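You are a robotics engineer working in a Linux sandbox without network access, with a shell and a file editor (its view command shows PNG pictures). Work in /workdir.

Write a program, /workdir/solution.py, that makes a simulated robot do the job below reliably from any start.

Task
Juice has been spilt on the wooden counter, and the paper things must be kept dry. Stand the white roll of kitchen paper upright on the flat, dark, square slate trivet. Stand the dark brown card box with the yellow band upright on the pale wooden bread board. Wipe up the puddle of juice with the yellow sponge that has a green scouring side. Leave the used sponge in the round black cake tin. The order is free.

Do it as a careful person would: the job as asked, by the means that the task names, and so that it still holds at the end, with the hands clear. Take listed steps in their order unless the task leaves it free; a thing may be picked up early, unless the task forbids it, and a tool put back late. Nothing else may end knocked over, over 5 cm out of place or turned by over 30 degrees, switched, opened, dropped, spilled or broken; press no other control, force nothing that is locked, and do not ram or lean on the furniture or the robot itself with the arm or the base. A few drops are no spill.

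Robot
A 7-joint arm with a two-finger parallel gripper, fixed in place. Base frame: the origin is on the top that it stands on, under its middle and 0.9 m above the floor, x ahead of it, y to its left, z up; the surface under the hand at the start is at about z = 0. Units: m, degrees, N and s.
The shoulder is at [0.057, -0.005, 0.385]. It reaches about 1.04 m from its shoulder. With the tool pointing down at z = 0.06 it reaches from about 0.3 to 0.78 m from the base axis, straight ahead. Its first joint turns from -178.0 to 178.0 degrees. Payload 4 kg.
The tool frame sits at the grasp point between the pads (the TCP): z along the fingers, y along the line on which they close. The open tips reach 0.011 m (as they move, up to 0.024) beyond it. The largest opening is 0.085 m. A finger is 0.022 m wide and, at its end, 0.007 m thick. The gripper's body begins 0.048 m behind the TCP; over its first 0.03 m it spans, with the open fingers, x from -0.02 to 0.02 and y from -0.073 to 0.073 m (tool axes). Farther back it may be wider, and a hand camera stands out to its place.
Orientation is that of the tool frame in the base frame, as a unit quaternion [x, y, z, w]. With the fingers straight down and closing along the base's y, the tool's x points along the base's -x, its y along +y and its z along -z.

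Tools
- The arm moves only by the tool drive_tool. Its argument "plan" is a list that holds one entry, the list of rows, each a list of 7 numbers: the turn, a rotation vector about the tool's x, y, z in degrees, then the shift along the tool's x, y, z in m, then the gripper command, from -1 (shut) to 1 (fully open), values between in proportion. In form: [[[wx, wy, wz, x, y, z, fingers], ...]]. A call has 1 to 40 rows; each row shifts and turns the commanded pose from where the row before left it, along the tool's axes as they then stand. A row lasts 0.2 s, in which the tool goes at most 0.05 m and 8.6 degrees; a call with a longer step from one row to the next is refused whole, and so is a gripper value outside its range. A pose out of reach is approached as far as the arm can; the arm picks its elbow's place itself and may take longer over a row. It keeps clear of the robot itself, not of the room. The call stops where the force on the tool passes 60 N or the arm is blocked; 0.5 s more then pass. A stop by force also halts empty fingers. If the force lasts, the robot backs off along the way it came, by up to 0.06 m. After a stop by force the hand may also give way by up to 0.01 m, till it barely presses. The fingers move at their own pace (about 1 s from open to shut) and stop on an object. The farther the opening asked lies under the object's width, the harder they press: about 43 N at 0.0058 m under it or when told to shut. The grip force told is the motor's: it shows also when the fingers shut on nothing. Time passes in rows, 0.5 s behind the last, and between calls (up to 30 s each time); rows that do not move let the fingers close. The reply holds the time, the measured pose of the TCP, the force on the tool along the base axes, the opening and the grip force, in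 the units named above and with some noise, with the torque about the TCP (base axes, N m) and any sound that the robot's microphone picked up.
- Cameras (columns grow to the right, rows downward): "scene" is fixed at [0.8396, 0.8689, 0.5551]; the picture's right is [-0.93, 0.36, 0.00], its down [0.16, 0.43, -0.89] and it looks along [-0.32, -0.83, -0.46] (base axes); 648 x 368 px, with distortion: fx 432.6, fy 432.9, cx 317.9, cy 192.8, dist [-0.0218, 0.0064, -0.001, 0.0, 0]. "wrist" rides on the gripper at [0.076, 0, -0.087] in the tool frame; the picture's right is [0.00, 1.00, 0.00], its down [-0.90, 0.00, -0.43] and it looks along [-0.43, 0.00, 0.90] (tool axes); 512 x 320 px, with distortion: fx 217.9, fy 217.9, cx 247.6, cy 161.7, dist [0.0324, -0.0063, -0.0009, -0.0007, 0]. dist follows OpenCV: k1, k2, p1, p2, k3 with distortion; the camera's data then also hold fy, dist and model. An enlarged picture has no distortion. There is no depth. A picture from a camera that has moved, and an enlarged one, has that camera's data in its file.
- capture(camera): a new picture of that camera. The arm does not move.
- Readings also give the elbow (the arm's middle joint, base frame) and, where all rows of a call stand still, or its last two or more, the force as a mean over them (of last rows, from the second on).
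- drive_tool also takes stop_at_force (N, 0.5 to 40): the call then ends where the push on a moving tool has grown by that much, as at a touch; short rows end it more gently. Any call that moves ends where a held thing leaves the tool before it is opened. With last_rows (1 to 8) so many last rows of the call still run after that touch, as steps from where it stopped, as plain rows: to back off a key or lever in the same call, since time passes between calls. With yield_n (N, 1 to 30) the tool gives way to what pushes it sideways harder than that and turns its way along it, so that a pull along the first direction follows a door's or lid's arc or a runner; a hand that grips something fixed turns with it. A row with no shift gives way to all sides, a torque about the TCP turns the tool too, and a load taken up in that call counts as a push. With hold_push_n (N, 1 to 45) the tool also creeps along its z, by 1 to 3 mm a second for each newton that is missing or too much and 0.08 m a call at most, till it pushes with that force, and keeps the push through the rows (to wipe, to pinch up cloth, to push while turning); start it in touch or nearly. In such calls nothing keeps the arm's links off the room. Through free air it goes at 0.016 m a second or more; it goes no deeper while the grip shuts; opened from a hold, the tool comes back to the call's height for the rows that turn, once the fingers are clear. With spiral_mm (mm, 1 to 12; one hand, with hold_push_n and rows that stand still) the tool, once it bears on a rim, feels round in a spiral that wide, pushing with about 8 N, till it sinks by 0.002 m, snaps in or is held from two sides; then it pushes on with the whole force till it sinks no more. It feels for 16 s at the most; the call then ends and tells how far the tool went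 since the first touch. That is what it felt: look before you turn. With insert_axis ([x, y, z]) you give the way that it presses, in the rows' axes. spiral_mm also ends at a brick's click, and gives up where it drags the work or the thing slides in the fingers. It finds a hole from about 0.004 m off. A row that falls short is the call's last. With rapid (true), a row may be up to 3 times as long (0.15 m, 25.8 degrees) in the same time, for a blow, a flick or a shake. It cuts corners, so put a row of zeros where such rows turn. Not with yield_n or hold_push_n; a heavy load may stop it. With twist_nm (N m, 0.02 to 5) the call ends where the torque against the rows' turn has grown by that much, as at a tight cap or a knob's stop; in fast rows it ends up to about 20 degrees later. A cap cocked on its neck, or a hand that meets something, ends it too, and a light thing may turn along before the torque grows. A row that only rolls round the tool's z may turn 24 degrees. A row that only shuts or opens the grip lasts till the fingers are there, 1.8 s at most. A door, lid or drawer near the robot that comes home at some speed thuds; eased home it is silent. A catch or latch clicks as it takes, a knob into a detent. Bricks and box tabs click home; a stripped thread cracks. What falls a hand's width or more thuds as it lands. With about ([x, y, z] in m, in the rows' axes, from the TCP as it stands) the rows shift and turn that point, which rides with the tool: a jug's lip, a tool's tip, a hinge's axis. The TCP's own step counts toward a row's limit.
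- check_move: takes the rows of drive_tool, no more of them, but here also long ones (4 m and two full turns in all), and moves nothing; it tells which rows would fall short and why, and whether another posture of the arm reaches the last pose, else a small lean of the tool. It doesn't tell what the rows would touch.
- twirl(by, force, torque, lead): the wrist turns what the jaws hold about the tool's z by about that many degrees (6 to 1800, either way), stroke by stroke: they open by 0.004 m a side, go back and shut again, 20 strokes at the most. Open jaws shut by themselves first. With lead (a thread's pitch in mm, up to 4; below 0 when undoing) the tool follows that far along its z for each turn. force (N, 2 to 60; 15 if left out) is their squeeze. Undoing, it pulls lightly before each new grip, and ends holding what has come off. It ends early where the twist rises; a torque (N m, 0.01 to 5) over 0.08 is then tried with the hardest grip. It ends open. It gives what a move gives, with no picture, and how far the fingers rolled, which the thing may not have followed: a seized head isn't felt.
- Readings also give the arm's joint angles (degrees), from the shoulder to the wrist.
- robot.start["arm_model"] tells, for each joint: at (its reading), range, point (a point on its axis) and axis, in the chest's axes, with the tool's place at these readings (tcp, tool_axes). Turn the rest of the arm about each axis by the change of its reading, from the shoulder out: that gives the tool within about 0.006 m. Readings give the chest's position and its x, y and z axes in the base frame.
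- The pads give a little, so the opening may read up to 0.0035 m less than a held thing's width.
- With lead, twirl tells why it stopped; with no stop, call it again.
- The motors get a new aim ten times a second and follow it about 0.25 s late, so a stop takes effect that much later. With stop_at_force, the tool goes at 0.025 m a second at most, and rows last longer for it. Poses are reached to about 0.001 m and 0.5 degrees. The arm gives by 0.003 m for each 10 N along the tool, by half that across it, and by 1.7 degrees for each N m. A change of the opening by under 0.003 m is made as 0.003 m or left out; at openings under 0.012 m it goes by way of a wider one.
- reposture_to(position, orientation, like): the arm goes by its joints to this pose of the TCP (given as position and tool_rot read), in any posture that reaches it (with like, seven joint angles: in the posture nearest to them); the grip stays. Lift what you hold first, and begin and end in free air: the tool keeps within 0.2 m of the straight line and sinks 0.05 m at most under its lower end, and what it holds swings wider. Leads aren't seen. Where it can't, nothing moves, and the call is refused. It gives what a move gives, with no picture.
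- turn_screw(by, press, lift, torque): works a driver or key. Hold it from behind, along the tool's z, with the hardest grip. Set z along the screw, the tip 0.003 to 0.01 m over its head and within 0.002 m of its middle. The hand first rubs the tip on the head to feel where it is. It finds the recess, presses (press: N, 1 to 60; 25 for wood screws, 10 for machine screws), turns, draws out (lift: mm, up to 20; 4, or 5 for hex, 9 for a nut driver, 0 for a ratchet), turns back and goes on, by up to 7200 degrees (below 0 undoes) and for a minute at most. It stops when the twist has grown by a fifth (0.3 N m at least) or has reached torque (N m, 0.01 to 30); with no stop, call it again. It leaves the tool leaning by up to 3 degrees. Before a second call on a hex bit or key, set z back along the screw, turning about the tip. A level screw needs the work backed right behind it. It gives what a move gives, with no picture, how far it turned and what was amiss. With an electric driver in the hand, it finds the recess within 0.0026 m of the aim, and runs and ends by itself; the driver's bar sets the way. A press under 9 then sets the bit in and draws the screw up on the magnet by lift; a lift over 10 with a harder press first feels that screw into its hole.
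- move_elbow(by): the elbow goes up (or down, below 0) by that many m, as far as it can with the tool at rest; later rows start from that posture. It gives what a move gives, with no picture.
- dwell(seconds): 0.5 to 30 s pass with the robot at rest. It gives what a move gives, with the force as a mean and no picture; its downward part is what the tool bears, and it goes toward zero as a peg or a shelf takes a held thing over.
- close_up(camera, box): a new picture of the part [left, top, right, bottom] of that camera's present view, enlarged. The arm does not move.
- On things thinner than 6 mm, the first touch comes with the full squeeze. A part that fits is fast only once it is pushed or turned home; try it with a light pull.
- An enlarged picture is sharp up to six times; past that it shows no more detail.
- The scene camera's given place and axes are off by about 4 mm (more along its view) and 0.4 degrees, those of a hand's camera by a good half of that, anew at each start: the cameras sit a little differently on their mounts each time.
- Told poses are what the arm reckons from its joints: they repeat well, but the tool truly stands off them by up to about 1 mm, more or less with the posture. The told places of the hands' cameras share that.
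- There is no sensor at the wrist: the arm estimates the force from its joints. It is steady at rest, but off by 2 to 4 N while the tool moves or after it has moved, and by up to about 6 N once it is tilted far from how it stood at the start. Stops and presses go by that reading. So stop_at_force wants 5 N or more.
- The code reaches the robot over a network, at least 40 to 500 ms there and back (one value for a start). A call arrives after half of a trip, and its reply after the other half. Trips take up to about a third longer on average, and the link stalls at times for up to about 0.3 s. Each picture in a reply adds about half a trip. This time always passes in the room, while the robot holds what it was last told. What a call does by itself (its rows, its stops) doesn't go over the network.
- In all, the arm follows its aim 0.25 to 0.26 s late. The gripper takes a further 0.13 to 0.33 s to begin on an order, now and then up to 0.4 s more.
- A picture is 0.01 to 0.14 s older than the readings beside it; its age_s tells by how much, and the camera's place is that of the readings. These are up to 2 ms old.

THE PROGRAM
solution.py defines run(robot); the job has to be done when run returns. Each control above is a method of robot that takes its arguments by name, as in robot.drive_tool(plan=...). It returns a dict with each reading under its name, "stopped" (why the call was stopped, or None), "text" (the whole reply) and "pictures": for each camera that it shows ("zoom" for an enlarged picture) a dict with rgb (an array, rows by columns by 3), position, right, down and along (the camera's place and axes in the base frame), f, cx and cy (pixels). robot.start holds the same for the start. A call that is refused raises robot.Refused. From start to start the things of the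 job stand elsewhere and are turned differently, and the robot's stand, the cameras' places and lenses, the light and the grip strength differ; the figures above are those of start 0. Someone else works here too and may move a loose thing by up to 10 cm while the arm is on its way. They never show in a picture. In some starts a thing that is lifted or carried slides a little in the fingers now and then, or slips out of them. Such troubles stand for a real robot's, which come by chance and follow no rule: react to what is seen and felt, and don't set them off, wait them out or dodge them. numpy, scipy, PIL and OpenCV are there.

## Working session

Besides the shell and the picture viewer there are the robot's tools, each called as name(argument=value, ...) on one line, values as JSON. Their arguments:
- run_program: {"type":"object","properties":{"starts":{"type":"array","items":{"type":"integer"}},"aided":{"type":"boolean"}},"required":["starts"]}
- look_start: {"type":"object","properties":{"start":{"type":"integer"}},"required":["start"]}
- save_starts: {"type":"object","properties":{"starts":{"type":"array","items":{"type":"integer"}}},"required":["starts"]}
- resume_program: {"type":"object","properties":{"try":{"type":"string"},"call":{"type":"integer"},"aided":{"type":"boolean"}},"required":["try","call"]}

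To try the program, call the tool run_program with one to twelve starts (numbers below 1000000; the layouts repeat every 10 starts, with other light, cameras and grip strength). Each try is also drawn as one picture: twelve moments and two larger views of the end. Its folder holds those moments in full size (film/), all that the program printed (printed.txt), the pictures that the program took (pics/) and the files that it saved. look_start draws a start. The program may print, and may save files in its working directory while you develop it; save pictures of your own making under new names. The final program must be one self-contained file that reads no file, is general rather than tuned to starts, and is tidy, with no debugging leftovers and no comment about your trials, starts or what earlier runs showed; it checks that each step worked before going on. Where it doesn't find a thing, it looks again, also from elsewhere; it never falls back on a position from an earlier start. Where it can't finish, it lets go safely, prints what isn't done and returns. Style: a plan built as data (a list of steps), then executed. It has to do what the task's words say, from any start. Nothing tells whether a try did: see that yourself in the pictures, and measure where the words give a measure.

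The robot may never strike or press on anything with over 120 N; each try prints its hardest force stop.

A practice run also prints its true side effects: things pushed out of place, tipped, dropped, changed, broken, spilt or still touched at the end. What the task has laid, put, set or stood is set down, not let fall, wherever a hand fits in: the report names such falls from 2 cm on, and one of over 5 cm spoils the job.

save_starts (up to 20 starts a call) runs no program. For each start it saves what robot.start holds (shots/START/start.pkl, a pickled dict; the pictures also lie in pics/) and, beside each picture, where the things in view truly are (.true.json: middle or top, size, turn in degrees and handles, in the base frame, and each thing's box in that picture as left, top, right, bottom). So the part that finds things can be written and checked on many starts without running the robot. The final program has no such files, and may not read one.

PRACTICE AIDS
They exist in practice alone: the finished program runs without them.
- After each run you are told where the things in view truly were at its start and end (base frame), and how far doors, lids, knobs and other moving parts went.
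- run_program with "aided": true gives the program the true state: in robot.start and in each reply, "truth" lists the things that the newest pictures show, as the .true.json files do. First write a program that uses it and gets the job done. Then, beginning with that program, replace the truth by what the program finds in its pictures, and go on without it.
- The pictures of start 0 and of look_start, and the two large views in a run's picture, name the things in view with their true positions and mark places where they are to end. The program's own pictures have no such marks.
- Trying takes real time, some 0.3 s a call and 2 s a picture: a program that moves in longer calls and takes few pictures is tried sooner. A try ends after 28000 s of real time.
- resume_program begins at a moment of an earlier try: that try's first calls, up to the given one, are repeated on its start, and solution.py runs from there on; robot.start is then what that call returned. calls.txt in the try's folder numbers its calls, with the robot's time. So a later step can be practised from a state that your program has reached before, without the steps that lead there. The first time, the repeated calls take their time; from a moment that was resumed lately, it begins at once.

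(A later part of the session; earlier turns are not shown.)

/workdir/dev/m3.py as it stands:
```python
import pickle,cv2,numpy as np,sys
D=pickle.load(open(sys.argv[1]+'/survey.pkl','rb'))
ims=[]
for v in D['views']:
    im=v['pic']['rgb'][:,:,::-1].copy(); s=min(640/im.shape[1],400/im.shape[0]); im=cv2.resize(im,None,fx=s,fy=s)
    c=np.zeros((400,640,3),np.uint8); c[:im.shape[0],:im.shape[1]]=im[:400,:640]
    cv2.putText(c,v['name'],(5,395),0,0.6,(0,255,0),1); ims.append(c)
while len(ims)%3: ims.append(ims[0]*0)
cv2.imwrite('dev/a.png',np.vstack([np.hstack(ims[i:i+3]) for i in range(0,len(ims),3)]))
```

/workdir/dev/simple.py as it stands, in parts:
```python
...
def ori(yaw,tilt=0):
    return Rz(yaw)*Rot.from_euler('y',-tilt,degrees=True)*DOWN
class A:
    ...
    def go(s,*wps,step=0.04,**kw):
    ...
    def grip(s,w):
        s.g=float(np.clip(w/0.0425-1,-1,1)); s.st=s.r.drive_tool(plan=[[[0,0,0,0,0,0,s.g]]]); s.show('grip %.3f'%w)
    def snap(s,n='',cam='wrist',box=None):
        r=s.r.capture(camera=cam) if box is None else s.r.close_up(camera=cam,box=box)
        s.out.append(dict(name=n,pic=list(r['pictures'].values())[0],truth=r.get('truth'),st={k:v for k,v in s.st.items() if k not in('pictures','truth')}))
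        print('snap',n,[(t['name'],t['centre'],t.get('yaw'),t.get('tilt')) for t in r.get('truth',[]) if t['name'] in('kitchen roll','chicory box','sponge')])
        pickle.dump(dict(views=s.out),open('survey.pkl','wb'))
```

resume_program(try="004_start0", call=4, aided=true)

```text
start 0: the program ran to its end; ended at 107 s after 73 calls; force stops 0; side effects: table sponge was laid on the spill, not wiped over it; picture: runs/006_start0/film.png
truly, at the start (base frame, m): kitchen roll middle [0.504, 0.0, 0.135], turned 180.0 degrees; trivet middle [0.52, -0.17, 0.004], turned 180.0 degrees; chicory box middle [0.253, 0.151, 0.08], turned 89.0 degrees; bread board middle [0.776, 0.165, 0.007], turned 169.0 degrees; sponge middle [0.341, 0.133, 0.016]; cake tin middle [0.3, -0.17, 0.038], turned -180.0 degrees; toaster lever middle [0.78, -0.1, 0.125], slid to -0.0 (shut 0.0, open 0.076); toaster middle [0.811, -0.1, 0.095], turned -90.0 degrees
truly, at the end (base frame, m): kitchen roll middle [0.493, 0.095, 0.135], turned -174.0 degrees; trivet middle [0.52, -0.17, 0.004], turned 180.0 degrees; chicory box middle [0.253, 0.151, 0.08], turned 89.0 degrees; bread board middle [0.776, 0.165, 0.007], turned 169.0 degrees; sponge middle [0.341, 0.133, 0.016]; cake tin middle [0.3, -0.17, 0.038], turned -180.0 degrees; toaster browning dial middle [0.641, -0.13, 0.038], turned to 100.0 degrees (shut 0.0, open 250.0); toaster lever middle [0.78, -0.1, 0.125], slid to -0.0 (shut 0.0, open 0.076)
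truly, parts that move: toaster lever slides from 0 (shut) to 76 (open) mm: -0 at the start, -0 to -0 on the way, -0 at the end; toaster browning dial turns from 0 (shut) to 250 (open) degrees: 100 at the start, 100 to 100 on the way, 100 at the end
tilt,z 0 0.272 [0.504, 0.0, 0.135] ([0.504, 0.0, 0.135], 180.0, 0) [0.3, -0.1, -0.7]
   shut 0.03 ([0.502, 0.0, 0.135], -180.0, 0)
   lifted 0.03 ([0.503, 0.0, 0.153], -180.0, 0)
    0.038 0.0378 ([0.503, 0.0, 0.135], 180.0, 0)
    0.042 0.0421 ([0.503, 0.0, 0.135], -180.0, 0)
    0.046 0.046 ([0.503, 0.0, 0.135], -180.0, 0)
    0.05 0.0503 ([0.503, 0.0, 0.135], -180.0, 0)
    0.054 0.0542 ([0.503, 0.0, 0.135], -180.0, 0)
    0.058 0.0585 ([0.503, 0.0, 0.135], -180.0, 0)
    0.062 0.0624 ([0.503, 0.0, 0.135], -180.0, 0)
tilt,z 0 0.267 [0.503, 0.0, 0.135] ([0.503, 0.0, 0.135], -180.0, 0) [-0.2, 1.4, -1.3]
   shut 0.03 ([0.502, 0.0, 0.135], -180.0, 0)
   lifted 0.03 ([0.5, 0.0, 0.153], -180.0, 1)
    0.038 0.0378 ([0.502, 0.0, 0.135], 180.0, 0)
    0.042 0.0421 ([0.5, 0.0, 0.135], 180.0, 0)
tilt,z 0 0.262 [0.501, 0.0, 0.135] ([0.501, 0.0, 0.135], 180.0, 0) [0.2, 1.3, -1.4]
   shut 0.0296 ([0.498, 0.0, 0.135], 180.0, 0)
    0.038 0.0378 ([0.5, 0.0, 0.135], -180.0, 0)
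    0.042 0.0421 ([0.501, 0.0, 0.136], -180.0, 1)
    0.046 0.046 ([0.501, 0.0, 0.135], -180.0, 0)
    0.05 0.0499 ([0.501, 0.0, 0.135], -180.0, 0)
    0.054 0.0538 ([0.501, 0.0, 0.135], -180.0, 0)
    0.058 0.0581 ([0.501, 0.0, 0.135], -180.0, 0)
    0.062 0.062 ([0.501, 0.0, 0.135], -180.0, 0)
tilt,z 0 0.255 [0.501, 0.001, 0.135] ([0.501, 0.001, 0.135], -179.0, 0) [0.6, 0.9, -0.9]
   shut 0.0296 ([0.5, 0.001, 0.135], -180.0, 0)
    0.038 0.0378 ([0.5, 0.001, 0.135], -180.0, 0)
    0.042 0.0421 ([0.501, 0.001, 0.135], -180.0, 0)
    0.046 0.046 ([0.501, 0.001, 0.135], -180.0, 0)
    0.05 0.0499 ([0.501, 0.001, 0.135], -180.0, 0)
    0.054 0.0538 ([0.501, 0.001, 0.135], -180.0, 0)
    0.058 0.0581 ([0.501, 0.001, 0.135], -180.0, 0)
    0.062 0.062 ([0.501, 0.001, 0.135], -180.0, 0)
tilt,z 15 0.269 [0.5, 0.001, 0.135] ([0.499, 0.002, 0.135], -179.0, 0) [0.1, 0.5, -1.5]
   shut 0.032 ([0.498, 0.003, 0.135], -178.0, 0)
   lifted 0.03 ([0.497, 0.031, 0.154], -176.0, 12)
    0.038 0.0382 ([0.497, 0.031, 0.143], -175.0, 12)
tilt,z 25 0.269 [0.497, 0.089, 0.135] ([0.494, 0.092, 0.135], -174.0, 0) [0.1, 0.6, -2.2]
   shut 0.0328 ([0.493, 0.093, 0.136], -174.0, 0)
   lifted 0.0324 ([0.495, 0.094, 0.152], -173.0, 1)
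    0.038 0.0378 ([0.492, 0.094, 0.135], -173.0, 0)
```

```bash
cd /workdir; cat runs/006_start0/printed.txt
```

```text
tilt,z 0 0.272 [0.504, 0.0, 0.135] ([0.504, 0.0, 0.135], 180.0, 0) [0.3, -0.1, -0.7]
   shut 0.03 ([0.502, 0.0, 0.135], -180.0, 0)
   lifted 0.03 ([0.503, 0.0, 0.153], -180.0, 0)
    0.038 0.0378 ([0.503, 0.0, 0.135], 180.0, 0)
    0.042 0.0421 ([0.503, 0.0, 0.135], -180.0, 0)
    0.046 0.046 ([0.503, 0.0, 0.135], -180.0, 0)
    0.05 0.0503 ([0.503, 0.0, 0.135], -180.0, 0)
    0.054 0.0542 ([0.503, 0.0, 0.135], -180.0, 0)
    0.058 0.0585 ([0.503, 0.0, 0.135], -180.0, 0)
    0.062 0.0624 ([0.503, 0.0, 0.135], -180.0, 0)
tilt,z 0 0.267 [0.503, 0.0, 0.135] ([0.503, 0.0, 0.135], -180.0, 0) [-0.2, 1.4, -1.3]
   shut 0.03 ([0.502, 0.0, 0.135], -180.0, 0)
   lifted 0.03 ([0.5, 0.0, 0.153], -180.0, 1)
    0.038 0.0378 ([0.502, 0.0, 0.135], 180.0, 0)
    0.042 0.0421 ([0.5, 0.0, 0.135], 180.0, 0)
tilt,z 0 0.262 [0.501, 0.0, 0.135] ([0.501, 0.0, 0.135], 180.0, 0) [0.2, 1.3, -1.4]
   shut 0.0296 ([0.498, 0.0, 0.135], 180.0, 0)
    0.038 0.0378 ([0.5, 0.0, 0.135], -180.0, 0)
    0.042 0.0421 ([0.501, 0.0, 0.136], -180.0, 1)
    0.046 0.046 ([0.501, 0.0, 0.135], -180.0, 0)
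    0.05 0.0499 ([0.501, 0.0, 0.135], -180.0, 0)
    0.054 0.0538 ([0.501, 0.0, 0.135], -180.0, 0)
    0.058 0.0581 ([0.501, 0.0, 0.135], -180.0, 0)
    0.062 0.062 ([0.501, 0.0, 0.135], -180.0, 0)
tilt,z 0 0.255 [0.501, 0.001, 0.135] ([0.501, 0.001, 0.135], -179.0, 0) [0.6, 0.9, -0.9]
   shut 0.0296 ([0.5, 0.001, 0.135], -180.0, 0)
    0.038 0.0378 ([0.5, 0.001, 0.135], -180.0, 0)
    0.042 0.0421 ([0.501, 0.001, 0.135], -180.0, 0)
    0.046 0.046 ([0.501, 0.001, 0.135], -180.0, 0)
    0.05 0.0499 ([0.501, 0.001, 0.135], -180.0, 0)
    0.054 0.0538 ([0.501, 0.001, 0.135], -180.0, 0)
    0.058 0.0581 ([0.501, 0.001, 0.135], -180.0, 0)
    0.062 0.062 ([0.501, 0.001, 0.135], -180.0, 0)
tilt,z 15 0.269 [0.5, 0.001, 0.135] ([0.499, 0.002, 0.135], -179.0, 0) [0.1, 0.5, -1.5]
   shut 0.032 ([0.498, 0.003, 0.135], -178.0, 0)
   lifted 0.03 ([0.497, 0.031, 0.154], -176.0, 12)
    0.038 0.0382 ([0.497, 0.031, 0.143], -175.0, 12)
tilt,z 25 0.269 [0.497, 0.089, 0.135] ([0.494, 0.092, 0.135], -174.0, 0) [0.1, 0.6, -2.2]
   shut 0.0328 ([0.493, 0.093, 0.136], -174.0, 0)
   lifted 0.0324 ([0.495, 0.094, 0.152], -173.0, 1)
    0.038 0.0378 ([0.492, 0.094, 0.135], -173.0, 0)
```

```bash
cd /workdir; cp dev/simple.py solution.py; cat >> solution.py <<'E'
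def tr(a): return [(t['centre'],t.get('yaw'),t.get('tilt')) for t in a.st.get('truth',[]) if t['name'] in('kitchen roll',)][0]
def run(robot):
    a=A(robot); a.show=lambda n='':None
    rng=np.random.default_rng(1)
    for z,w,staged in [(0.255,0,0),(0.255,0,1),(0.255,0.030,0),(0.266,0,0),(0.266,0.030,0),(0.255,0.032,0)]:
      print('== z,w,staged',z,w,staged)
      for k in range(5):
        c=tr(a)[0]; yaw=90+rng.uniform(-30,30); R=ori(yaw)
        off=R.apply([rng.uniform(-0.002,0.002),-0.0375,0]); 
        P=lambda c,z:(c[0]+off[0],c[1]+off[1],z)
        a.go((P(c,0.31),R)); a.grip(0.055)
        a.go((P(c,z),R),step=0.015)
        a.grip(w); o=(a.st['opening'],a.st['grip_force'])
        d=(0.5+rng.uniform(-.02,.02),-0.0+rng.uniform(-.02,.02))
        a.go((P(c,z+0.02),R),(P(d,z+0.02),R),step=0.01); l=tr(a)
        a.go((P(d,z-0.003),R),step=0.004,stop_at_force=6); b=tr(a); f=a.st['contact_force']
        if staged: a.grip(0.038)
        a.grip(0.055); e=tr(a)
        a.go((P(d,z+0.015),R),step=0.02); g=tr(a)
        a.go((P(d,0.31),R),step=0.01)
        print(o,'lifted',l[0][2],l[2],'F',f[2],'moved',np.round(1000*(np.array(e[0])-b[0])),e[2],'up',np.round(1000*(np.array(g[0])-b[0])),g[2])
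E
```

```text
(no output)
```

resume_program(try="004_start0", call=4, aided=true)

```text
start 0: the program ran to its end; ended at 388 s after 275 calls; force stops 0; side effects: table sponge was laid on the spill, not wiped over it; picture: runs/007_start0/film.png
truly, at the start (base frame, m): kitchen roll middle [0.504, 0.0, 0.135], turned 180.0 degrees; trivet middle [0.52, -0.17, 0.004], turned 180.0 degrees; chicory box middle [0.253, 0.151, 0.08], turned 89.0 degrees; bread board middle [0.776, 0.165, 0.007], turned 169.0 degrees; sponge middle [0.341, 0.133, 0.016]; cake tin middle [0.3, -0.17, 0.038], turned -180.0 degrees; toaster lever middle [0.78, -0.1, 0.125], slid to -0.0 (shut 0.0, open 0.076); toaster middle [0.811, -0.1, 0.095], turned -90.0 degrees
truly, at the end (base frame, m): kitchen roll middle [0.501, -0.011, 0.135], turned -175.0 degrees; trivet middle [0.52, -0.17, 0.004], turned 180.0 degrees; chicory box middle [0.253, 0.151, 0.08], turned 89.0 degrees; bread board middle [0.776, 0.165, 0.007], turned 169.0 degrees; sponge middle [0.341, 0.133, 0.016]; cake tin middle [0.3, -0.17, 0.038], turned -180.0 degrees; toaster lever middle [0.78, -0.1, 0.125], slid to -0.0 (shut 0.0, open 0.076); toaster middle [0.811, -0.1, 0.095], turned -90.0 degrees
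truly, parts that move: toaster lever slides from 0 (shut) to 76 (open) mm: -0 at the start, -0 to -0 on the way, -0 at the end
== z,w,staged 0.255 0 0
(0.03, 42.2) lifted 0.154 0 F -2.7 moved [9. 0. 3.] 1 up [ 9.  2. 18.] 1
(0.0289, 43.3) lifted 0.155 0 F -3.2 moved [0. 0. 0.] 0 up [0. 0. 0.] 0
(0.03, 43.3) lifted 0.154 1 F -3.0 moved [ 0. -1.  0.] 0 up [ 0. -1.  0.] 0
(0.0296, 42.9) lifted 0.155 0 F -2.0 moved [0. 0. 0.] 0 up [0. 0. 0.] 0
(0.0293, 39.3) lifted 0.152 1 F -0.7 moved [-1.  1.  0.] 0 up [-1.  1.  0.] 0
== z,w,staged 0.255 0 1
(0.0289, 43.2) lifted 0.154 0 F -1.6 moved [1. 0. 0.] 0 up [1. 0. 0.] 0
(0.0296, 35.5) lifted 0.154 0 F -3.3 moved [ 0.  0. -1.] 0 up [ 0.  0. -1.] 0
(0.0293, 42.5) lifted 0.153 0 F -3.0 moved [1. 0. 0.] 0 up [1. 0. 0.] 0
(0.03, 42.8) lifted 0.154 0 F -3.2 moved [-1. -1. -1.] 0 up [-1. -1. -1.] 0
(0.0293, 38.1) lifted 0.154 0 F 2.6 moved [ 6. -3.  0.] 0 up [ 6. -3.  0.] 0
== z,w,staged 0.255 0.03 0
(0.032, 12.1) lifted 0.154 0 F -3.0 moved [0. 0. 0.] 0 up [0. 0. 0.] 0
(0.0312, 11.2) lifted 0.149 0 F -3.2 moved [ 0. -1. -1.] 0 up [ 0. -1. -1.] 0
(0.0316, 11.4) lifted 0.153 0 F -3.9 moved [-1. -1. -1.] 0 up [-1. -1. -1.] 0
(0.0316, 10.8) lifted 0.155 1 F -1.2 moved [0. 0. 0.] 0 up [0. 0. 0.] 0
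(0.0316, 8.3) lifted 0.155 0 F 1.4 moved [0. 0. 0.] 0 up [0. 0. 0.] 0
== z,w,staged 0.266 0 0
(0.0289, 42.5) lifted 0.153 0 F -1.7 moved [1. 0. 0.] 0 up [1. 0. 0.] 0
(0.0289, 42.9) lifted 0.154 1 F -1.4 moved [0. 0. 0.] 0 up [0. 0. 0.] 0
(0.0296, 42.7) lifted 0.153 0 F -1.7 moved [0. 0. 0.] 0 up [0. 0. 0.] 0
(0.0285, 42.2) lifted 0.153 0 F -3.4 moved [ 0. -1.  0.] 0 up [ 0. -1.  0.] 0
(0.03, 42.8) lifted 0.154 0 F -2.2 moved [ 0. -1.  0.] 0 up [ 0. -1.  0.] 0
== z,w,staged 0.266 0.03 0
(0.032, 11.7) lifted 0.149 0 F -1.7 moved [-1.  0.  0.] 0 up [-1.  0.  0.] 0
(0.0312, 10.4) lifted 0.148 1 F -0.8 moved [-1.  0.  0.] 0 up [-1.  0.  0.] 0
(0.0316, 9.0) lifted 0.155 0 F -2.9 moved [0. 1. 0.] 0 up [0. 1. 0.] 0
(0.032, 9.7) lifted 0.155 0 F -3.7 moved [0. 0. 0.] 0 up [0. 0. 0.] 0
(0.0316, 10.9) lifted 0.155 0 F -3.0 moved [-1. -1. -1.] 0 up [-1. -1. -1.] 0
== z,w,staged 0.255 0.032 0
(0.0324, 17.6) lifted 0.135 0 F -2.0 moved [1. 0. 0.] 0 up [6. 1. 2.] 2
(0.0328, 5.1) lifted 0.137 2 F -1.0 moved [-5.  2. -2.] 0 up [-3. -4.  1.] 3
(0.0331, 4.9) lifted 0.155 0 F -1.5 moved [-1. -1.  0.] 0 up [-1. -1.  0.] 0
(0.0331, 10.9) lifted 0.137 3 F -2.1 moved [-3.  1. -2.] 0 up [-3.  1. -2.] 0
(0.032, 28.1) lifted 0.135 0 F -1.7 moved [1. 0. 0.] 0 up [1. 0. 0.] 0
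```

```bash
cd /workdir; cat runs/007_start0/printed.txt
```

```text
== z,w,staged 0.255 0 0
(0.03, 42.2) lifted 0.154 0 F -2.7 moved [9. 0. 3.] 1 up [ 9.  2. 18.] 1
(0.0289, 43.3) lifted 0.155 0 F -3.2 moved [0. 0. 0.] 0 up [0. 0. 0.] 0
(0.03, 43.3) lifted 0.154 1 F -3.0 moved [ 0. -1.  0.] 0 up [ 0. -1.  0.] 0
(0.0296, 42.9) lifted 0.155 0 F -2.0 moved [0. 0. 0.] 0 up [0. 0. 0.] 0
(0.0293, 39.3) lifted 0.152 1 F -0.7 moved [-1.  1.  0.] 0 up [-1.  1.  0.] 0
== z,w,staged 0.255 0 1
(0.0289, 43.2) lifted 0.154 0 F -1.6 moved [1. 0. 0.] 0 up [1. 0. 0.] 0
(0.0296, 35.5) lifted 0.154 0 F -3.3 moved [ 0.  0. -1.] 0 up [ 0.  0. -1.] 0
(0.0293, 42.5) lifted 0.153 0 F -3.0 moved [1. 0. 0.] 0 up [1. 0. 0.] 0
(0.03, 42.8) lifted 0.154 0 F -3.2 moved [-1. -1. -1.] 0 up [-1. -1. -1.] 0
(0.0293, 38.1) lifted 0.154 0 F 2.6 moved [ 6. -3.  0.] 0 up [ 6. -3.  0.] 0
== z,w,staged 0.255 0.03 0
(0.032, 12.1) lifted 0.154 0 F -3.0 moved [0. 0. 0.] 0 up [0. 0. 0.] 0
(0.0312, 11.2) lifted 0.149 0 F -3.2 moved [ 0. -1. -1.] 0 up [ 0. -1. -1.] 0
(0.0316, 11.4) lifted 0.153 0 F -3.9 moved [-1. -1. -1.] 0 up [-1. -1. -1.] 0
(0.0316, 10.8) lifted 0.155 1 F -1.2 moved [0. 0. 0.] 0 up [0. 0. 0.] 0
(0.0316, 8.3) lifted 0.155 0 F 1.4 moved [0. 0. 0.] 0 up [0. 0. 0.] 0
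== z,w,staged 0.266 0 0
(0.0289, 42.5) lifted 0.153 0 F -1.7 moved [1. 0. 0.] 0 up [1. 0. 0.] 0
(0.0289, 42.9) lifted 0.154 1 F -1.4 moved [0. 0. 0.] 0 up [0. 0. 0.] 0
(0.0296, 42.7) lifted 0.153 0 F -1.7 moved [0. 0. 0.] 0 up [0. 0. 0.] 0
(0.0285, 42.2) lifted 0.153 0 F -3.4 moved [ 0. -1.  0.] 0 up [ 0. -1.  0.] 0
(0.03, 42.8) lifted 0.154 0 F -2.2 moved [ 0. -1.  0.] 0 up [ 0. -1.  0.] 0
== z,w,staged 0.266 0.03 0
(0.032, 11.7) lifted 0.149 0 F -1.7 moved [-1.  0.  0.] 0 up [-1.  0.  0.] 0
(0.0312, 10.4) lifted 0.148 1 F -0.8 moved [-1.  0.  0.] 0 up [-1.  0.  0.] 0
(0.0316, 9.0) lifted 0.155 0 F -2.9 moved [0. 1. 0.] 0 up [0. 1. 0.] 0
(0.032, 9.7) lifted 0.155 0 F -3.7 moved [0. 0. 0.] 0 up [0. 0. 0.] 0
(0.0316, 10.9) lifted 0.155 0 F -3.0 moved [-1. -1. -1.] 0 up [-1. -1. -1.] 0
== z,w,staged 0.255 0.032 0
(0.0324, 17.6) lifted 0.135 0 F -2.0 moved [1. 0. 0.] 0 up [6. 1. 2.] 2
(0.0328, 5.1) lifted 0.137 2 F -1.0 moved [-5.  2. -2.] 0 up [-3. -4.  1.] 3
(0.0331, 4.9) lifted 0.155 0 F -1.5 moved [-1. -1.  0.] 0 up [-1. -1.  0.] 0
(0.0331, 10.9) lifted 0.137 3 F -2.1 moved [-3.  1. -2.] 0 up [-3.  1. -2.] 0
(0.032, 28.1) lifted 0.135 0 F -1.7 moved [1. 0. 0.] 0 up [1. 0. 0.] 0
```

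```bash
cd /workdir; cp dev/simple.py solution.py; cat >> solution.py <<'E'
def tr(a): return [(t['centre'],t.get('yaw'),t.get('tilt')) for t in a.st.get('truth',[]) if t['name'] in('kitchen roll',)][0]
def run(robot):
    a=A(robot); a.show=lambda n='':None
    rng=np.random.default_rng(2)
    for z,w,mode in [(0.262,0,0),(0.262,0,1),(0.262,0.0275,0),(0.262,0.0275,1)]:
      print('== z,w,mode',z,w,mode)
      for k in range(12):
        c,ry,_=tr(a); rel=0 if k%2 else rng.uniform(-15,15)
        yaw=90+(ry+15)%30-15+rel; R=ori(yaw)
        off=R.apply([rng.uniform(-0.001,0.001),-0.0375,0]); 
        P=lambda c,z:(c[0]+off[0],c[1]+off[1],z)
        a.go((P(c,0.31),R),(P(c,0.30),R),(P(c,z),R),step=0.015) if k else (a.grip(0.052),a.go((P(c,0.31),R),(P(c,z),R),step=0.015))
        a.grip(w); o=(a.st['opening'],a.st['grip_force'])
        d=(0.5+rng.uniform(-.02,.02),-0.0+rng.uniform(-.02,.02))
        a.go((P(c,z+0.02),R),(P(d,z+0.02),R),step=0.01); l=tr(a)
        a.go((P(d,z-0.003),R),step=0.004,stop_at_force=6); b=tr(a); f=a.st['contact_force']
        zz=a.st['position'][2]; m=None
        if mode:
            a.grip(0.040); m=np.round(1000*(np.array(tr(a)[0])-b[0]))
            a.g=0.052/0.0425-1; a.go((P(d,zz-0.008),R),step=0.002)
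        else: a.grip(0.052)
        e=tr(a)
        a.go((P(d,z+0.015),R),step=0.02); g=tr(a)
        a.go((P(d,0.31),R),step=0.01)
        print(round(rel),o,'lifted',l[0][2],l[2],'F',f[2],m,'moved',np.round(1000*(np.array(e[0])-b[0])),e[2],'up',np.round(1000*(np.array(g[0])-b[0])),g[2])
E
```

```text
(no output)
```

resume_program(try="004_start0", call=4, aided=true)

```text
start 0: the program ran to its end; ended at 583 s after 364 calls; force stops 0; side effects: table sponge was laid on the spill, not wiped over it; picture: runs/008_start0/film.png
truly, at the start (base frame, m): kitchen roll middle [0.504, 0.0, 0.135], turned 180.0 degrees; trivet middle [0.52, -0.17, 0.004], turned 180.0 degrees; chicory box middle [0.253, 0.151, 0.08], turned 89.0 degrees; bread board middle [0.776, 0.165, 0.007], turned 169.0 degrees; sponge middle [0.341, 0.133, 0.016]; cake tin middle [0.3, -0.17, 0.038], turned -180.0 degrees; toaster lever middle [0.78, -0.1, 0.125], slid to -0.0 (shut 0.0, open 0.076); toaster middle [0.811, -0.1, 0.095], turned -90.0 degrees
truly, at the end (base frame, m): kitchen roll middle [0.513, 0.01, 0.135], turned -177.0 degrees; trivet middle [0.52, -0.17, 0.004], turned 180.0 degrees; chicory box middle [0.253, 0.151, 0.08], turned 89.0 degrees; bread board middle [0.776, 0.165, 0.007], turned 169.0 degrees; sponge middle [0.341, 0.133, 0.016]; cake tin middle [0.3, -0.17, 0.038], turned -180.0 degrees; toaster lever middle [0.78, -0.1, 0.125], slid to -0.0 (shut 0.0, open 0.076); toaster middle [0.811, -0.1, 0.095], turned -90.0 degrees
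truly, parts that move: toaster lever slides from 0 (shut) to 76 (open) mm: -0 at the start, -0 to -0 on the way, -0 at the end
.2 [2. 0. 0.] moved [1. 0. 0.] 0 up [0. 0. 0.] 0
0 (0.03, 43.0) lifted 0.152 1 F -3.5 [ 0. -1.  0.] moved [ 0. -1.  0.] 0 up [ 0. -1.  0.] 0
0 (0.0296, 43.3) lifted 0.148 0 F -2.9 [1. 0. 1.] moved [5. 1. 0.] 0 up [5. 1. 0.] 0
-8 (0.03, 42.5) lifted 0.154 0 F -1.7 [ 1. -1.  0.] moved [ 1. -1.  0.] 0 up [ 1. -1.  0.] 0
0 (0.0296, 42.1) lifted 0.155 0 F -2.5 [1. 0. 0.] moved [0. 0. 0.] 0 up [0. 0. 0.] 0
== z,w,mode 0.262 0.0275 0
-15 (0.03, 17.5) lifted 0.155 0 F -2.6 None moved [0. 0. 0.] 0 up [0. 0. 0.] 0
0 (0.0308, 20.2) lifted 0.154 0 F -3.6 None moved [7. 0. 2.] 1 up [ 4. -1.  0.] 0
-2 (0.0308, 24.0) lifted 0.156 0 F 2.0 None moved [-1.  0.  0.] 0 up [-1.  0.  0.] 0
0 (0.0312, 21.2) lifted 0.154 1 F -3.8 None moved [8. 2. 2.] 1 up [ 9.  0. 18.] 1
-11 (0.0308, 21.1) lifted 0.155 0 F -4.0 None moved [0. 1. 0.] 0 up [0. 1. 0.] 0
0 (0.0308, 22.2) lifted 0.157 0 F -1.4 None moved [7. 0. 2.] 1 up [ 5.  0. 18.] 1
14 (0.03, 17.9) lifted 0.155 0 F -3.4 None moved [ 0.  1. -1.] 0 up [ 0.  1. -1.] 0
0 (0.0308, 19.7) lifted 0.148 1 F -1.7 None moved [8. 0. 2.] 0 up [ 7.  0. 13.] 0
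-1 (0.0308, 24.3) lifted 0.155 0 F -2.9 None moved [8. 0. 3.] 0 up [ 9.  1. 15.] 1
0 (0.0312, 21.2) lifted 0.15 0 F -1.4 None moved [ 9. -1.  3.] 0 up [ 9.  1. 14.] 0
3 (0.0312, 21.3) lifted 0.154 0 F -2.0 None moved [0. 0. 0.] 0 up [0. 0. 0.] 0
0 (0.0312, 20.9) lifted 0.154 0 F -2.2 None moved [7. 1. 2.] 1 up [ 8.  2. 18.] 0
== z,w,mode 0.262 0.0275 1
10 (0.0308, 21.4) lifted 0.151 1 F -4.2 [-1.  1.  0.] moved [-1.  1.  0.] 0 up [-1.  1.  0.] 0
0 (0.0308, 20.5) lifted 0.154 0 F -4.4 [2. 0. 1.] moved [ 0. -1.  0.] 0 up [0. 0. 0.] 0
-14 (0.03, 14.9) lifted 0.155 0 F 0.8 [0. 1. 0.] moved [0. 1. 0.] 0 up [0. 1. 0.] 0
0 (0.0312, 21.0) lifted 0.153 0 F -1.1 [2. 1. 0.] moved [1. 1. 0.] 0 up [1. 1. 0.] 0
-12 (0.0308, 20.0) lifted 0.154 0 F -3.2 [0. 0. 0.] moved [0. 0. 0.] 0 up [0. 0. 0.] 0
0 (0.0312, 21.9) lifted 0.155 0 F -1.6 [0. 1. 0.] moved [-1.  0.  0.] 0 up [-1.  0.  0.] 0
10 (0.0308, 21.3) lifted 0.155 0 F -2.5 [ 1.  0. -1.] moved [ 1.  0. -1.] 0 up [ 1.  0. -1.] 0
0 (0.0312, 21.7) lifted 0.155 0 F -3.5 [2. 1. 1.] moved [0. 0. 0.] 0 up [0. 0. 0.] 0
6 (0.0312, 21.9) lifted 0.155 0 F -1.8 [0. 0. 0.] moved [0. 0. 0.] 0 up [0. 0. 0.] 0
0 (0.0312, 20.9) lifted 0.154 0 F -3.8 [1. 0. 1.] moved [-1. -1.  0.] 0 up [-1. -1.  0.] 0
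-8 (0.0308, 24.4) lifted 0.155 1 F -1.7 [1. 0. 0.] moved [1. 0. 0.] 0 up [1. 0. 0.] 0
0 (0.0308, 20.2) lifted 0.155 0 F -3.4 [2. 0. 0.] moved [5. 0. 0.] 0 up [5. 0. 0.] 0
```

```bash
cd /workdir; head -20 runs/008_start0/printed.txt
```

```text
== z,w,mode 0.262 0 0
-7 (0.03, 42.3) lifted 0.155 0 F -2.6 None moved [ 0. -1.  0.] 0 up [ 0. -1.  0.] 0
0 (0.0296, 42.5) lifted 0.155 0 F -3.8 None moved [7. 0. 2.] 1 up [ 6.  2. 17.] 1
-13 (0.0293, 42.8) lifted 0.154 1 F -3.5 None moved [0. 0. 0.] 0 up [0. 0. 0.] 0
0 (0.03, 42.4) lifted 0.155 0 F -1.7 None moved [7. 1. 2.] 1 up [ 7.  1. 17.] 1
-2 (0.03, 42.6) lifted 0.153 0 F -2.2 None moved [-1.  0. -1.] 0 up [-1.  0. -1.] 0
0 (0.03, 42.8) lifted 0.154 0 F -3.1 None moved [8. 1. 2.] 1 up [ 8.  2. 18.] 1
0 (0.0296, 43.0) lifted 0.154 0 F -3.9 None moved [7. 0. 2.] 1 up [ 7.  0. 18.] 1
0 (0.0296, 42.9) lifted 0.155 0 F -2.5 None moved [8. 0. 3.] 1 up [ 8.  2. 17.] 1
-12 (0.0296, 42.5) lifted 0.154 1 F -3.0 None moved [0. 0. 0.] 0 up [0. 0. 0.] 0
0 (0.0296, 43.0) lifted 0.154 0 F -3.0 None moved [7. 1. 2.] 1 up [ 6.  0. 18.] 0
-3 (0.03, 42.7) lifted 0.155 0 F -1.7 None moved [0. 1. 0.] 0 up [0. 1. 0.] 0
0 (0.0296, 42.4) lifted 0.153 1 F -4.4 None moved [8. 1. 2.] 1 up [ 7.  1. 16.] 1
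== z,w,mode 0.262 0 1
10 (0.0296, 43.2) lifted 0.153 0 F -1.7 [0. 1. 0.] moved [0. 1. 0.] 0 up [0. 1. 0.] 0
0 (0.03, 42.1) lifted 0.155 0 F -4.0 [2. 0. 0.] moved [ 0.  0. -1.] 0 up [ 0.  0. -1.] 0
-14 (0.0289, 39.0) lifted 0.155 0 F 0.9 [-1.  0.  0.] moved [-1.  0.  0.] 0 up [-1.  0.  0.] 0
0 (0.03, 43.4) lifted 0.154 0 F -3.6 [0. 0. 0.] moved [0. 0. 0.] 0 up [0. 0. 0.] 0
3 (0.03, 42.9) lifted 0.155 0 F -3.0 [ 0. -1.  0.] moved [ 0. -1.  0.] 0 up [ 0. -1.  0.] 0
0 (0.03, 43.1) lifted 0.155 0 F -1.7 [0. 0. 0.] moved [0. 0. 0.] 0 up [0. 0. 0.] 0
```

```bash
cd /workdir; cp dev/simple.py solution.py; cat >> solution.py <<'E'
def tr(a,n='chicory box'): print('     ',[(t['centre'],t.get('yaw'),t.get('tilt'),t.get('corners')) for t in a.st.get('truth',[]) if t['name']==n])
def run(robot):
    a=A(robot); a.g=0.075/0.0425-1
    R=ori(89)
    a.go(((0.253,0.151,0.27),R)); a.snap('prebox')
    a.go(((0.253,0.151,0.19),R),((0.253,0.151,0.132),R),step=0.02)
    a.grip(0); tr(a)
    a.go(((0.253,0.151,0.152),R),step=0.01); tr(a); a.snap('heldbox')
    a.go(((0.253,0.02,0.152),R),((0.36,0.0,0.152),ori(20)),((0.54,0.0,0.152),ori(0)),step=0.03); tr(a)
    a.go(((0.54,0.0,0.129),ori(0)),step=0.004,stop_at_force=6); tr(a)
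    a.grip(0.075); tr(a)
    R=ori(0,45); g=np.array([0.54-0.031,0,0.134]); z=R.apply([0,0,1])
    a.go(((0.54,0,0.22),ori(0)),(g-0.12*z,R)); a.snap('pretilt')
    a.go((g,R),step=0.02); a.grip(0); tr(a)
    a.go((g+[0,0,0.035],R),step=0.01); tr(a); a.snap('heldtilt'); a.snap('s','scene',[200,100,420,260])
    R2=ori(0,45); g2=np.array([0.776-0.031,0.165,0.134+0.014])
    a.go(((0.60,0.15,0.169),R),(g2+[0,0,0.021],R2),step=0.03); tr(a); a.snap('overboard')
    a.go((g2-[0,0,0.003],R2),step=0.004,stop_at_force=6); tr(a)
    a.grip(0.075); tr(a)
    a.go((g2-0.1*z,R2),step=0.02); tr(a); a.snap('after')
    R=ori(110)
    a.go(((0.5,0.133,0.25),ori(60)),((0.341,0.133,0.15),R)); a.grip(0.082); a.snap('presponge')
    a.go(((0.341,0.133,0.06),R),((0.341,0.133,0.027),R),step=0.015); tr(a,'sponge')
    a.grip(0.05); tr(a,'sponge'); a.snap('gripsponge')
    a.go(((0.341,0.133,0.045),R),step=0.015); tr(a,'sponge');a.snap('s','scene',[360,180,450,260])
E
```

```text
(no output)
```

resume_program(try="004_start0", call=26, aided=true)

```text
start 0: the program ran to its end; ended at 106 s after 30 calls; force stops 0; side effects: bread board was pushed out of place; table sponge was laid on the spill, not wiped over it; kitchen roll was let fall 3 cm into its place; picture: runs/009_start0/film.png
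truly, at the start (base frame, m): kitchen roll middle [0.504, 0.0, 0.135], turned 180.0 degrees; trivet middle [0.52, -0.17, 0.004], turned 180.0 degrees; chicory box middle [0.253, 0.151, 0.08], turned 89.0 degrees; bread board middle [0.776, 0.165, 0.007], turned 169.0 degrees; sponge middle [0.341, 0.133, 0.016]; cake tin middle [0.3, -0.17, 0.038], turned -180.0 degrees; toaster lever middle [0.78, -0.1, 0.125], slid to -0.0 (shut 0.0, open 0.076); toaster middle [0.811, -0.1, 0.095], turned -90.0 degrees
truly, at the end (base frame, m): kitchen roll middle [0.526, -0.171, 0.143], turned 178.0 degrees; trivet middle [0.52, -0.17, 0.004], turned -180.0 degrees; chicory box middle [0.794, 0.165, 0.087], turned 1.0 degrees; bread board middle [1.008, 0.193, 0.007], turned 178.0 degrees; sponge middle [0.878, 0.14, 0.046]; cake tin middle [0.3, -0.17, 0.038], turned -180.0 degrees
truly, parts that move: toaster lever slides from 0 (shut) to 76 (open) mm: -0 at the start, -0 to -0 on the way, -0 at the end; toaster browning dial turns from 0 (shut) to 250 (open) degrees: 100 at the start, 100 to 100 on the way, 100 at the end; toaster cancel button slides from 0 (shut) to 2 (open) mm: -0 at the start, -0 to -0 on the way, -0 at the end
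.6745, 0.1642, 0.2184] [-17.7, 66.7, -71.9, 108.2, 120.4, 68.8, -102.2] F [1.0, 0.1, -1.1] None T [0.07, -0.04, -0.07] op 0.0749 0.1 None ['hardest press of base, trunk or arm so far: 64 N', 'stops so far: 4']
      [([0.794, 0.165, 0.087], 1.0, 7, None)]
snap after [('kitchen roll', [0.526, -0.171, 0.143], 178.0, 0), ('chicory box', [0.794, 0.165, 0.087], 1.0, 7), ('sponge', [0.878, 0.14, 0.046], None, None)]
go [0.341 0.133 0.15 ] 98.9 [0.3412, 0.1348, 0.1481] [-22.2, 68.3, -84.8, 129.7, 76.4, 72.6, 5.5] F [0.0, -0.4, -2.1] None T [-0.04, 0.08, -0.11] op 0.0753 0.0 None ['hardest press of base, trunk or arm so far: 64 N', 'stops so far: 4']
grip 0.082 100.1 [0.3409, 0.135, 0.1482] [-22.2, 68.3, -84.8, 129.7, 76.4, 72.5, 5.4] F [0.1, -0.3, -2.3] [0.08, -0.28, -2.35] T [-0.02, 0.11, -0.11] op 0.0819 0.1 None ['hardest press of base, trunk or arm so far: 64 N', 'stops so far: 4']
snap presponge [('kitchen roll', [0.526, -0.171, 0.143], 178.0, 0), ('chicory box', [0.794, 0.165, 0.087], 1.0, 7), ('sponge', [0.878, 0.14, 0.046], None, None)]
go [0.341 0.133 0.027] 102.7 [0.3405, 0.133, 0.0264] [-18.3, 82.8, -68.3, 130.5, 98.9, 68.9, -2.6] F [-0.5, 0.0, -1.6] None T [0.0, -0.01, -0.08] op 0.0819 0.0 None ['hardest press of base, trunk or arm so far: 64 N', 'stops so far: 4']
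      [([0.878, 0.14, 0.046], None, None, [[0.887, 0.091, 0.066], [0.899, 0.184, 0.065], [0.869, 0.188, 0.028], [0.856, 0.096, 0.027]])]
grip 0.050 104.2 [0.3405, 0.133, 0.0266] [-18.3, 82.8, -68.3, 130.6, 98.9, 68.9, -2.6] F [-0.5, 0.0, -1.7] [-0.47, 0.03, -1.74] T [0.01, -0.01, -0.08] op 0.0499 0.0 None ['hardest press of base, trunk or arm so far: 64 N', 'stops so far: 4']
      [([0.878, 0.14, 0.046], None, None, [[0.887, 0.091, 0.066], [0.899, 0.184, 0.065], [0.869, 0.188, 0.028], [0.856, 0.096, 0.027]])]
snap gripsponge [('kitchen roll', [0.526, -0.171, 0.143], 178.0, 0), ('chicory box', [0.794, 0.165, 0.087], 1.0, 7), ('sponge', [0.878, 0.14, 0.046], None, None)]
go [0.341 0.133 0.045] 105.4 [0.3411, 0.1327, 0.0459] [-18.9, 80.7, -71.0, 131.0, 95.5, 69.7, -1.5] F [-0.1, 0.4, -1.9] None T [-0.14, 0.14, -0.11] op 0.0499 0.0 None ['hardest press of base, trunk or arm so far: 64 N', 'stops so far: 4']
      [([0.878, 0.14, 0.046], None, None, [[0.887, 0.091, 0.066], [0.899, 0.184, 0.065], [0.869, 0.188, 0.028], [0.856, 0.096, 0.027]])]
snap s [('kitchen roll', [0.526, -0.171, 0.143], 178.0, 0), ('chicory box', [0.794, 0.165, 0.087], 1.0, 7), ('sponge', [0.878, 0.14, 0.046], None, None)]
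```

```bash
cd /workdir; cat runs/009_start0/printed.txt | grep -v '^snap'; python3 dev/m3.py runs/009_start0
```

```text
go [0.253 0.151 0.27 ] 60.8 [0.2527, 0.1513, 0.2706] [17.6, 4.5, -21.6, 131.4, 2.5, 44.6, 48.1] F [0.4, 0.7, -1.4] None T [-0.18, 0.07, -0.07] op 0.0749 0.0 None []
go [0.253 0.151 0.132] 63.2 [0.2527, 0.1511, 0.1322] [32.3, 29.2, -6.6, 143.3, 20.4, 8.2, 30.8] F [1.2, 0.3, -2.5] None T [-0.19, 0.4, -0.17] op 0.0749 0.0 None []
grip 0.000 65.4 [0.2527, 0.151, 0.1325] [32.6, 29.1, -6.3, 143.4, 20.5, 8.0, 30.7] F [1.4, 0.0, -1.5] [1.16, 0.33, -1.97] T [-0.23, 0.35, -0.22] op 0.0433 38.5 None []
      [([0.253, 0.151, 0.08], 89.0, 0, None)]
go [0.253 0.151 0.152] 66.4 [0.253, 0.1509, 0.1519] [29.0, 25.2, -10.8, 142.3, 18.8, 13.5, 32.0] F [0.7, 0.7, -3.9] None T [-0.24, 0.3, -0.18] op 0.0433 37.1 None []
      [([0.253, 0.151, 0.099], 89.0, 0, None)]
go [0.54  0.    0.152] 71.3 [0.2542, 0.1054, 0.1528] [-21.1, 61.7, -86.0, 145.0, 75.7, 64.9, -30.9] F [1.0, -0.2, -3.4] None T [0.0, 0.11, -0.15] op 0.0433 37.5 None ['out of reach, approached as far as the arm can: row 2 (row 2: joint 4 at its end (1 is at the shoulder); short by 0.006 m and 0.0 degrees)']
      [([0.254, 0.105, 0.1], 89.0, 0, None)]
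go [0.54  0.    0.129] 79.3 [0.3859, 0.0647, 0.1441] [-34.4, 63.7, -78.1, 126.0, 74.5, 66.5, -35.5] F [1.3, 1.3, -4.9] None T [-0.32, 0.25, -0.04] op 0.0433 36.4 stopped in row 37: the arm was blocked (upper arm on something outside); the commanded pose is now the measured one ['the upper arm leant on something, up to 65 N', 'hardest press of base, trunk or arm so far: 64 N', 'stops so far: 1', 'stopped in row 37: the arm was blocked (upper arm on something outside); the commanded pose is now the measured one']
      [([0.386, 0.064, 0.091], 50.0, 1, None)]
grip 0.075 80.7 [0.3855, 0.0649, 0.1441] [-34.4, 63.7, -78.1, 126.0, 74.4, 66.5, -35.6] F [0.5, 0.5, -3.1] [0.72, 0.78, -3.59] T [-0.17, 0.16, -0.05] op 0.0757 0.1 None ['the upper arm leant on something, up to 6 N', 'hardest press of base, trunk or arm so far: 64 N', 'stops so far: 1']
      [([0.385, 0.062, 0.08], 50.0, 0, None)]
go [0.424 0.    0.219] 81.8 [0.4028, 0.0655, 0.1514] [-34.5, 63.0, -77.8, 122.1, 71.6, 66.8, -36.2] F [-0.3, 0.2, -1.3] None T [-0.1, 0.1, -0.09] op 0.0757 0.0 stopped in row 3: the arm was blocked (upper arm on something outside); the commanded pose is now the measured one ['the upper arm leant on something, up to 64 N', 'hardest press of base, trunk or arm so far: 64 N', 'stops so far: 2', 'stopped in row 3: the arm was blocked (upper arm on something outside); the commanded pose is now the measured one']
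go [0.509 0.    0.134] 83.1 [0.4073, 0.0744, 0.1476] [-34.5, 62.7, -77.2, 124.3, 75.4, 63.4, -40.8] F [1.0, 1.5, -2.2] None T [-0.28, 0.21, -0.11] op 0.0757 0.1 stopped in row 3: the arm was blocked (upper arm on something outside); the commanded pose is now the measured one ['the upper arm leant on something, up to 56 N', 'hardest press of base, trunk or arm so far: 64 N', 'stops so far: 3', 'stopped in row 3: the arm was blocked (upper arm on something outside); the commanded pose is now the measured one']
grip 0.000 85.2 [0.4073, 0.0742, 0.1481] [-34.8, 62.5, -77.2, 124.5, 75.5, 63.1, -40.7] F [1.0, 0.6, -2.2] [1.03, 1.12, -1.93] T [-0.16, 0.27, -0.11] op 0.0433 37.6 None ['the upper arm leant on something, up to 8 N', 'hardest press of base, trunk or arm so far: 64 N', 'stops so far: 3']
      [([0.39, 0.057, 0.08], 45.0, 0, None)]
go [0.509 0.    0.169] 86.4 [0.4135, 0.0795, 0.1482] [-35.0, 61.8, -76.8, 126.1, 78.8, 60.5, -45.6] F [0.0, 0.8, -1.6] None T [-0.29, 0.05, 0.03] op 0.0425 36.5 stopped in row 3: the arm was blocked (upper arm on something outside); the commanded pose is now the measured one ['the upper arm leant on something, up to 62 N', 'hardest press of base, trunk or arm so far: 64 N', 'stops so far: 4', 'stopped in row 3: the arm was blocked (upper arm on something outside); the commanded pose is now the measured one']
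      [([0.396, 0.063, 0.08], 41.0, 1, None)]
go [0.745 0.165 0.169] 89.8 [0.7464, 0.1637, 0.1719] [-15.1, 74.0, -67.3, 95.6, 125.7, 63.3, -96.9] F [-0.1, -1.7, 1.4] None T [0.14, -0.11, 0.1] op 0.0425 36.5 None ['the upper arm leant on something, up to 11 N', 'hardest press of base, trunk or arm so far: 64 N', 'stops so far: 4']
      [([0.762, 0.163, 0.104], 0.0, 30, None)]
go [0.745 0.165 0.145] 91.5 [0.7446, 0.164, 0.1664] [-15.3, 74.2, -67.0, 95.5, 125.2, 62.4, -96.5] F [2.2, -1.8, -0.2] None T [-0.03, 0.12, 0.25] op 0.0425 36.3 stopped in row 4: the force on the tool changed by as much as was asked; the commanded pose now lies on the row's line, as far along as the tool got ['hardest press of base, trunk or arm so far: 64 N', 'stops so far: 4', "stopped in row 4: the force on the tool changed by as much as was asked; the commanded pose now lies on the row's line, as far along as the tool got"]
      [([0.76, 0.164, 0.098], 0.0, 29, None)]
grip 0.075 92.9 [0.7446, 0.1641, 0.1665] [-15.4, 74.1, -67.2, 95.2, 124.4, 62.1, -95.9] F [2.2, -1.0, -1.0] [2.33, -1.09, -0.94] T [0.18, 0.18, 0.21] op 0.0753 0.0 None ['hardest press of base, trunk or arm so far: 64 N', 'stops so far: 4']
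      [([0.794, 0.165, 0.087], 1.0, 7, None)]
go [0.674 0.165 0.219] 94.5 [0.6745, 0.1642, 0.2184] [-17.7, 66.7, -71.9, 108.2, 120.4, 68.8, -102.2] F [1.0, 0.1, -1.1] None T [0.07, -0.04, -0.07] op 0.0749 0.1 None ['hardest press of base, trunk or arm so far: 64 N', 'stops so far: 4']
      [([0.794, 0.165, 0.087], 1.0, 7, None)]
go [0.341 0.133 0.15 ] 98.9 [0.3412, 0.1348, 0.1481] [-22.2, 68.3, -84.8, 129.7, 76.4, 72.6, 5.5] F [0.0, -0.4, -2.1] None T [-0.04, 0.08, -0.11] op 0.0753 0.0 None ['hardest press of base, trunk or arm so far: 64 N', 'stops so far: 4']
grip 0.082 100.1 [0.3409, 0.135, 0.1482] [-22.2, 68.3, -84.8, 129.7, 76.4, 72.5, 5.4] F [0.1, -0.3, -2.3] [0.08, -0.28, -2.35] T [-0.02, 0.11, -0.11] op 0.0819 0.1 None ['hardest press of base, trunk or arm so far: 64 N', 'stops so far: 4']
go [0.341 0.133 0.027] 102.7 [0.3405, 0.133, 0.0264] [-18.3, 82.8, -68.3, 130.5, 98.9, 68.9, -2.6] F [-0.5, 0.0, -1.6] None T [0.0, -0.01, -0.08] op 0.0819 0.0 None ['hardest press of base, trunk or arm so far: 64 N', 'stops so far: 4']
      [([0.878, 0.14, 0.046], None, None, [[0.887, 0.091, 0.066], [0.899, 0.184, 0.065], [0.869, 0.188, 0.028], [0.856, 0.096, 0.027]])]
grip 0.050 104.2 [0.3405, 0.133, 0.0266] [-18.3, 82.8, -68.3, 130.6, 98.9, 68.9, -2.6] F [-0.5, 0.0, -1.7] [-0.47, 0.03, -1.74] T [0.01, -0.01, -0.08] op 0.0499 0.0 None ['hardest press of base, trunk or arm so far: 64 N', 'stops so far: 4']
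      [([0.878, 0.14, 0.046], None, None, [[0.887, 0.091, 0.066], [0.899, 0.184, 0.065], [0.869, 0.188, 0.028], [0.856, 0.096, 0.027]])]
go [0.341 0.133 0.045] 105.4 [0.3411, 0.1327, 0.0459] [-18.9, 80.7, -71.0, 131.0, 95.5, 69.7, -1.5] F [-0.1, 0.4, -1.9] None T [-0.14, 0.14, -0.11] op 0.0499 0.0 None ['hardest press of base, trunk or arm so far: 64 N', 'stops so far: 4']
      [([0.878, 0.14, 0.046], None, None, [[0.887, 0.091, 0.066], [0.899, 0.184, 0.065], [0.869, 0.188, 0.028], [0.856, 0.096, 0.027]])]
```

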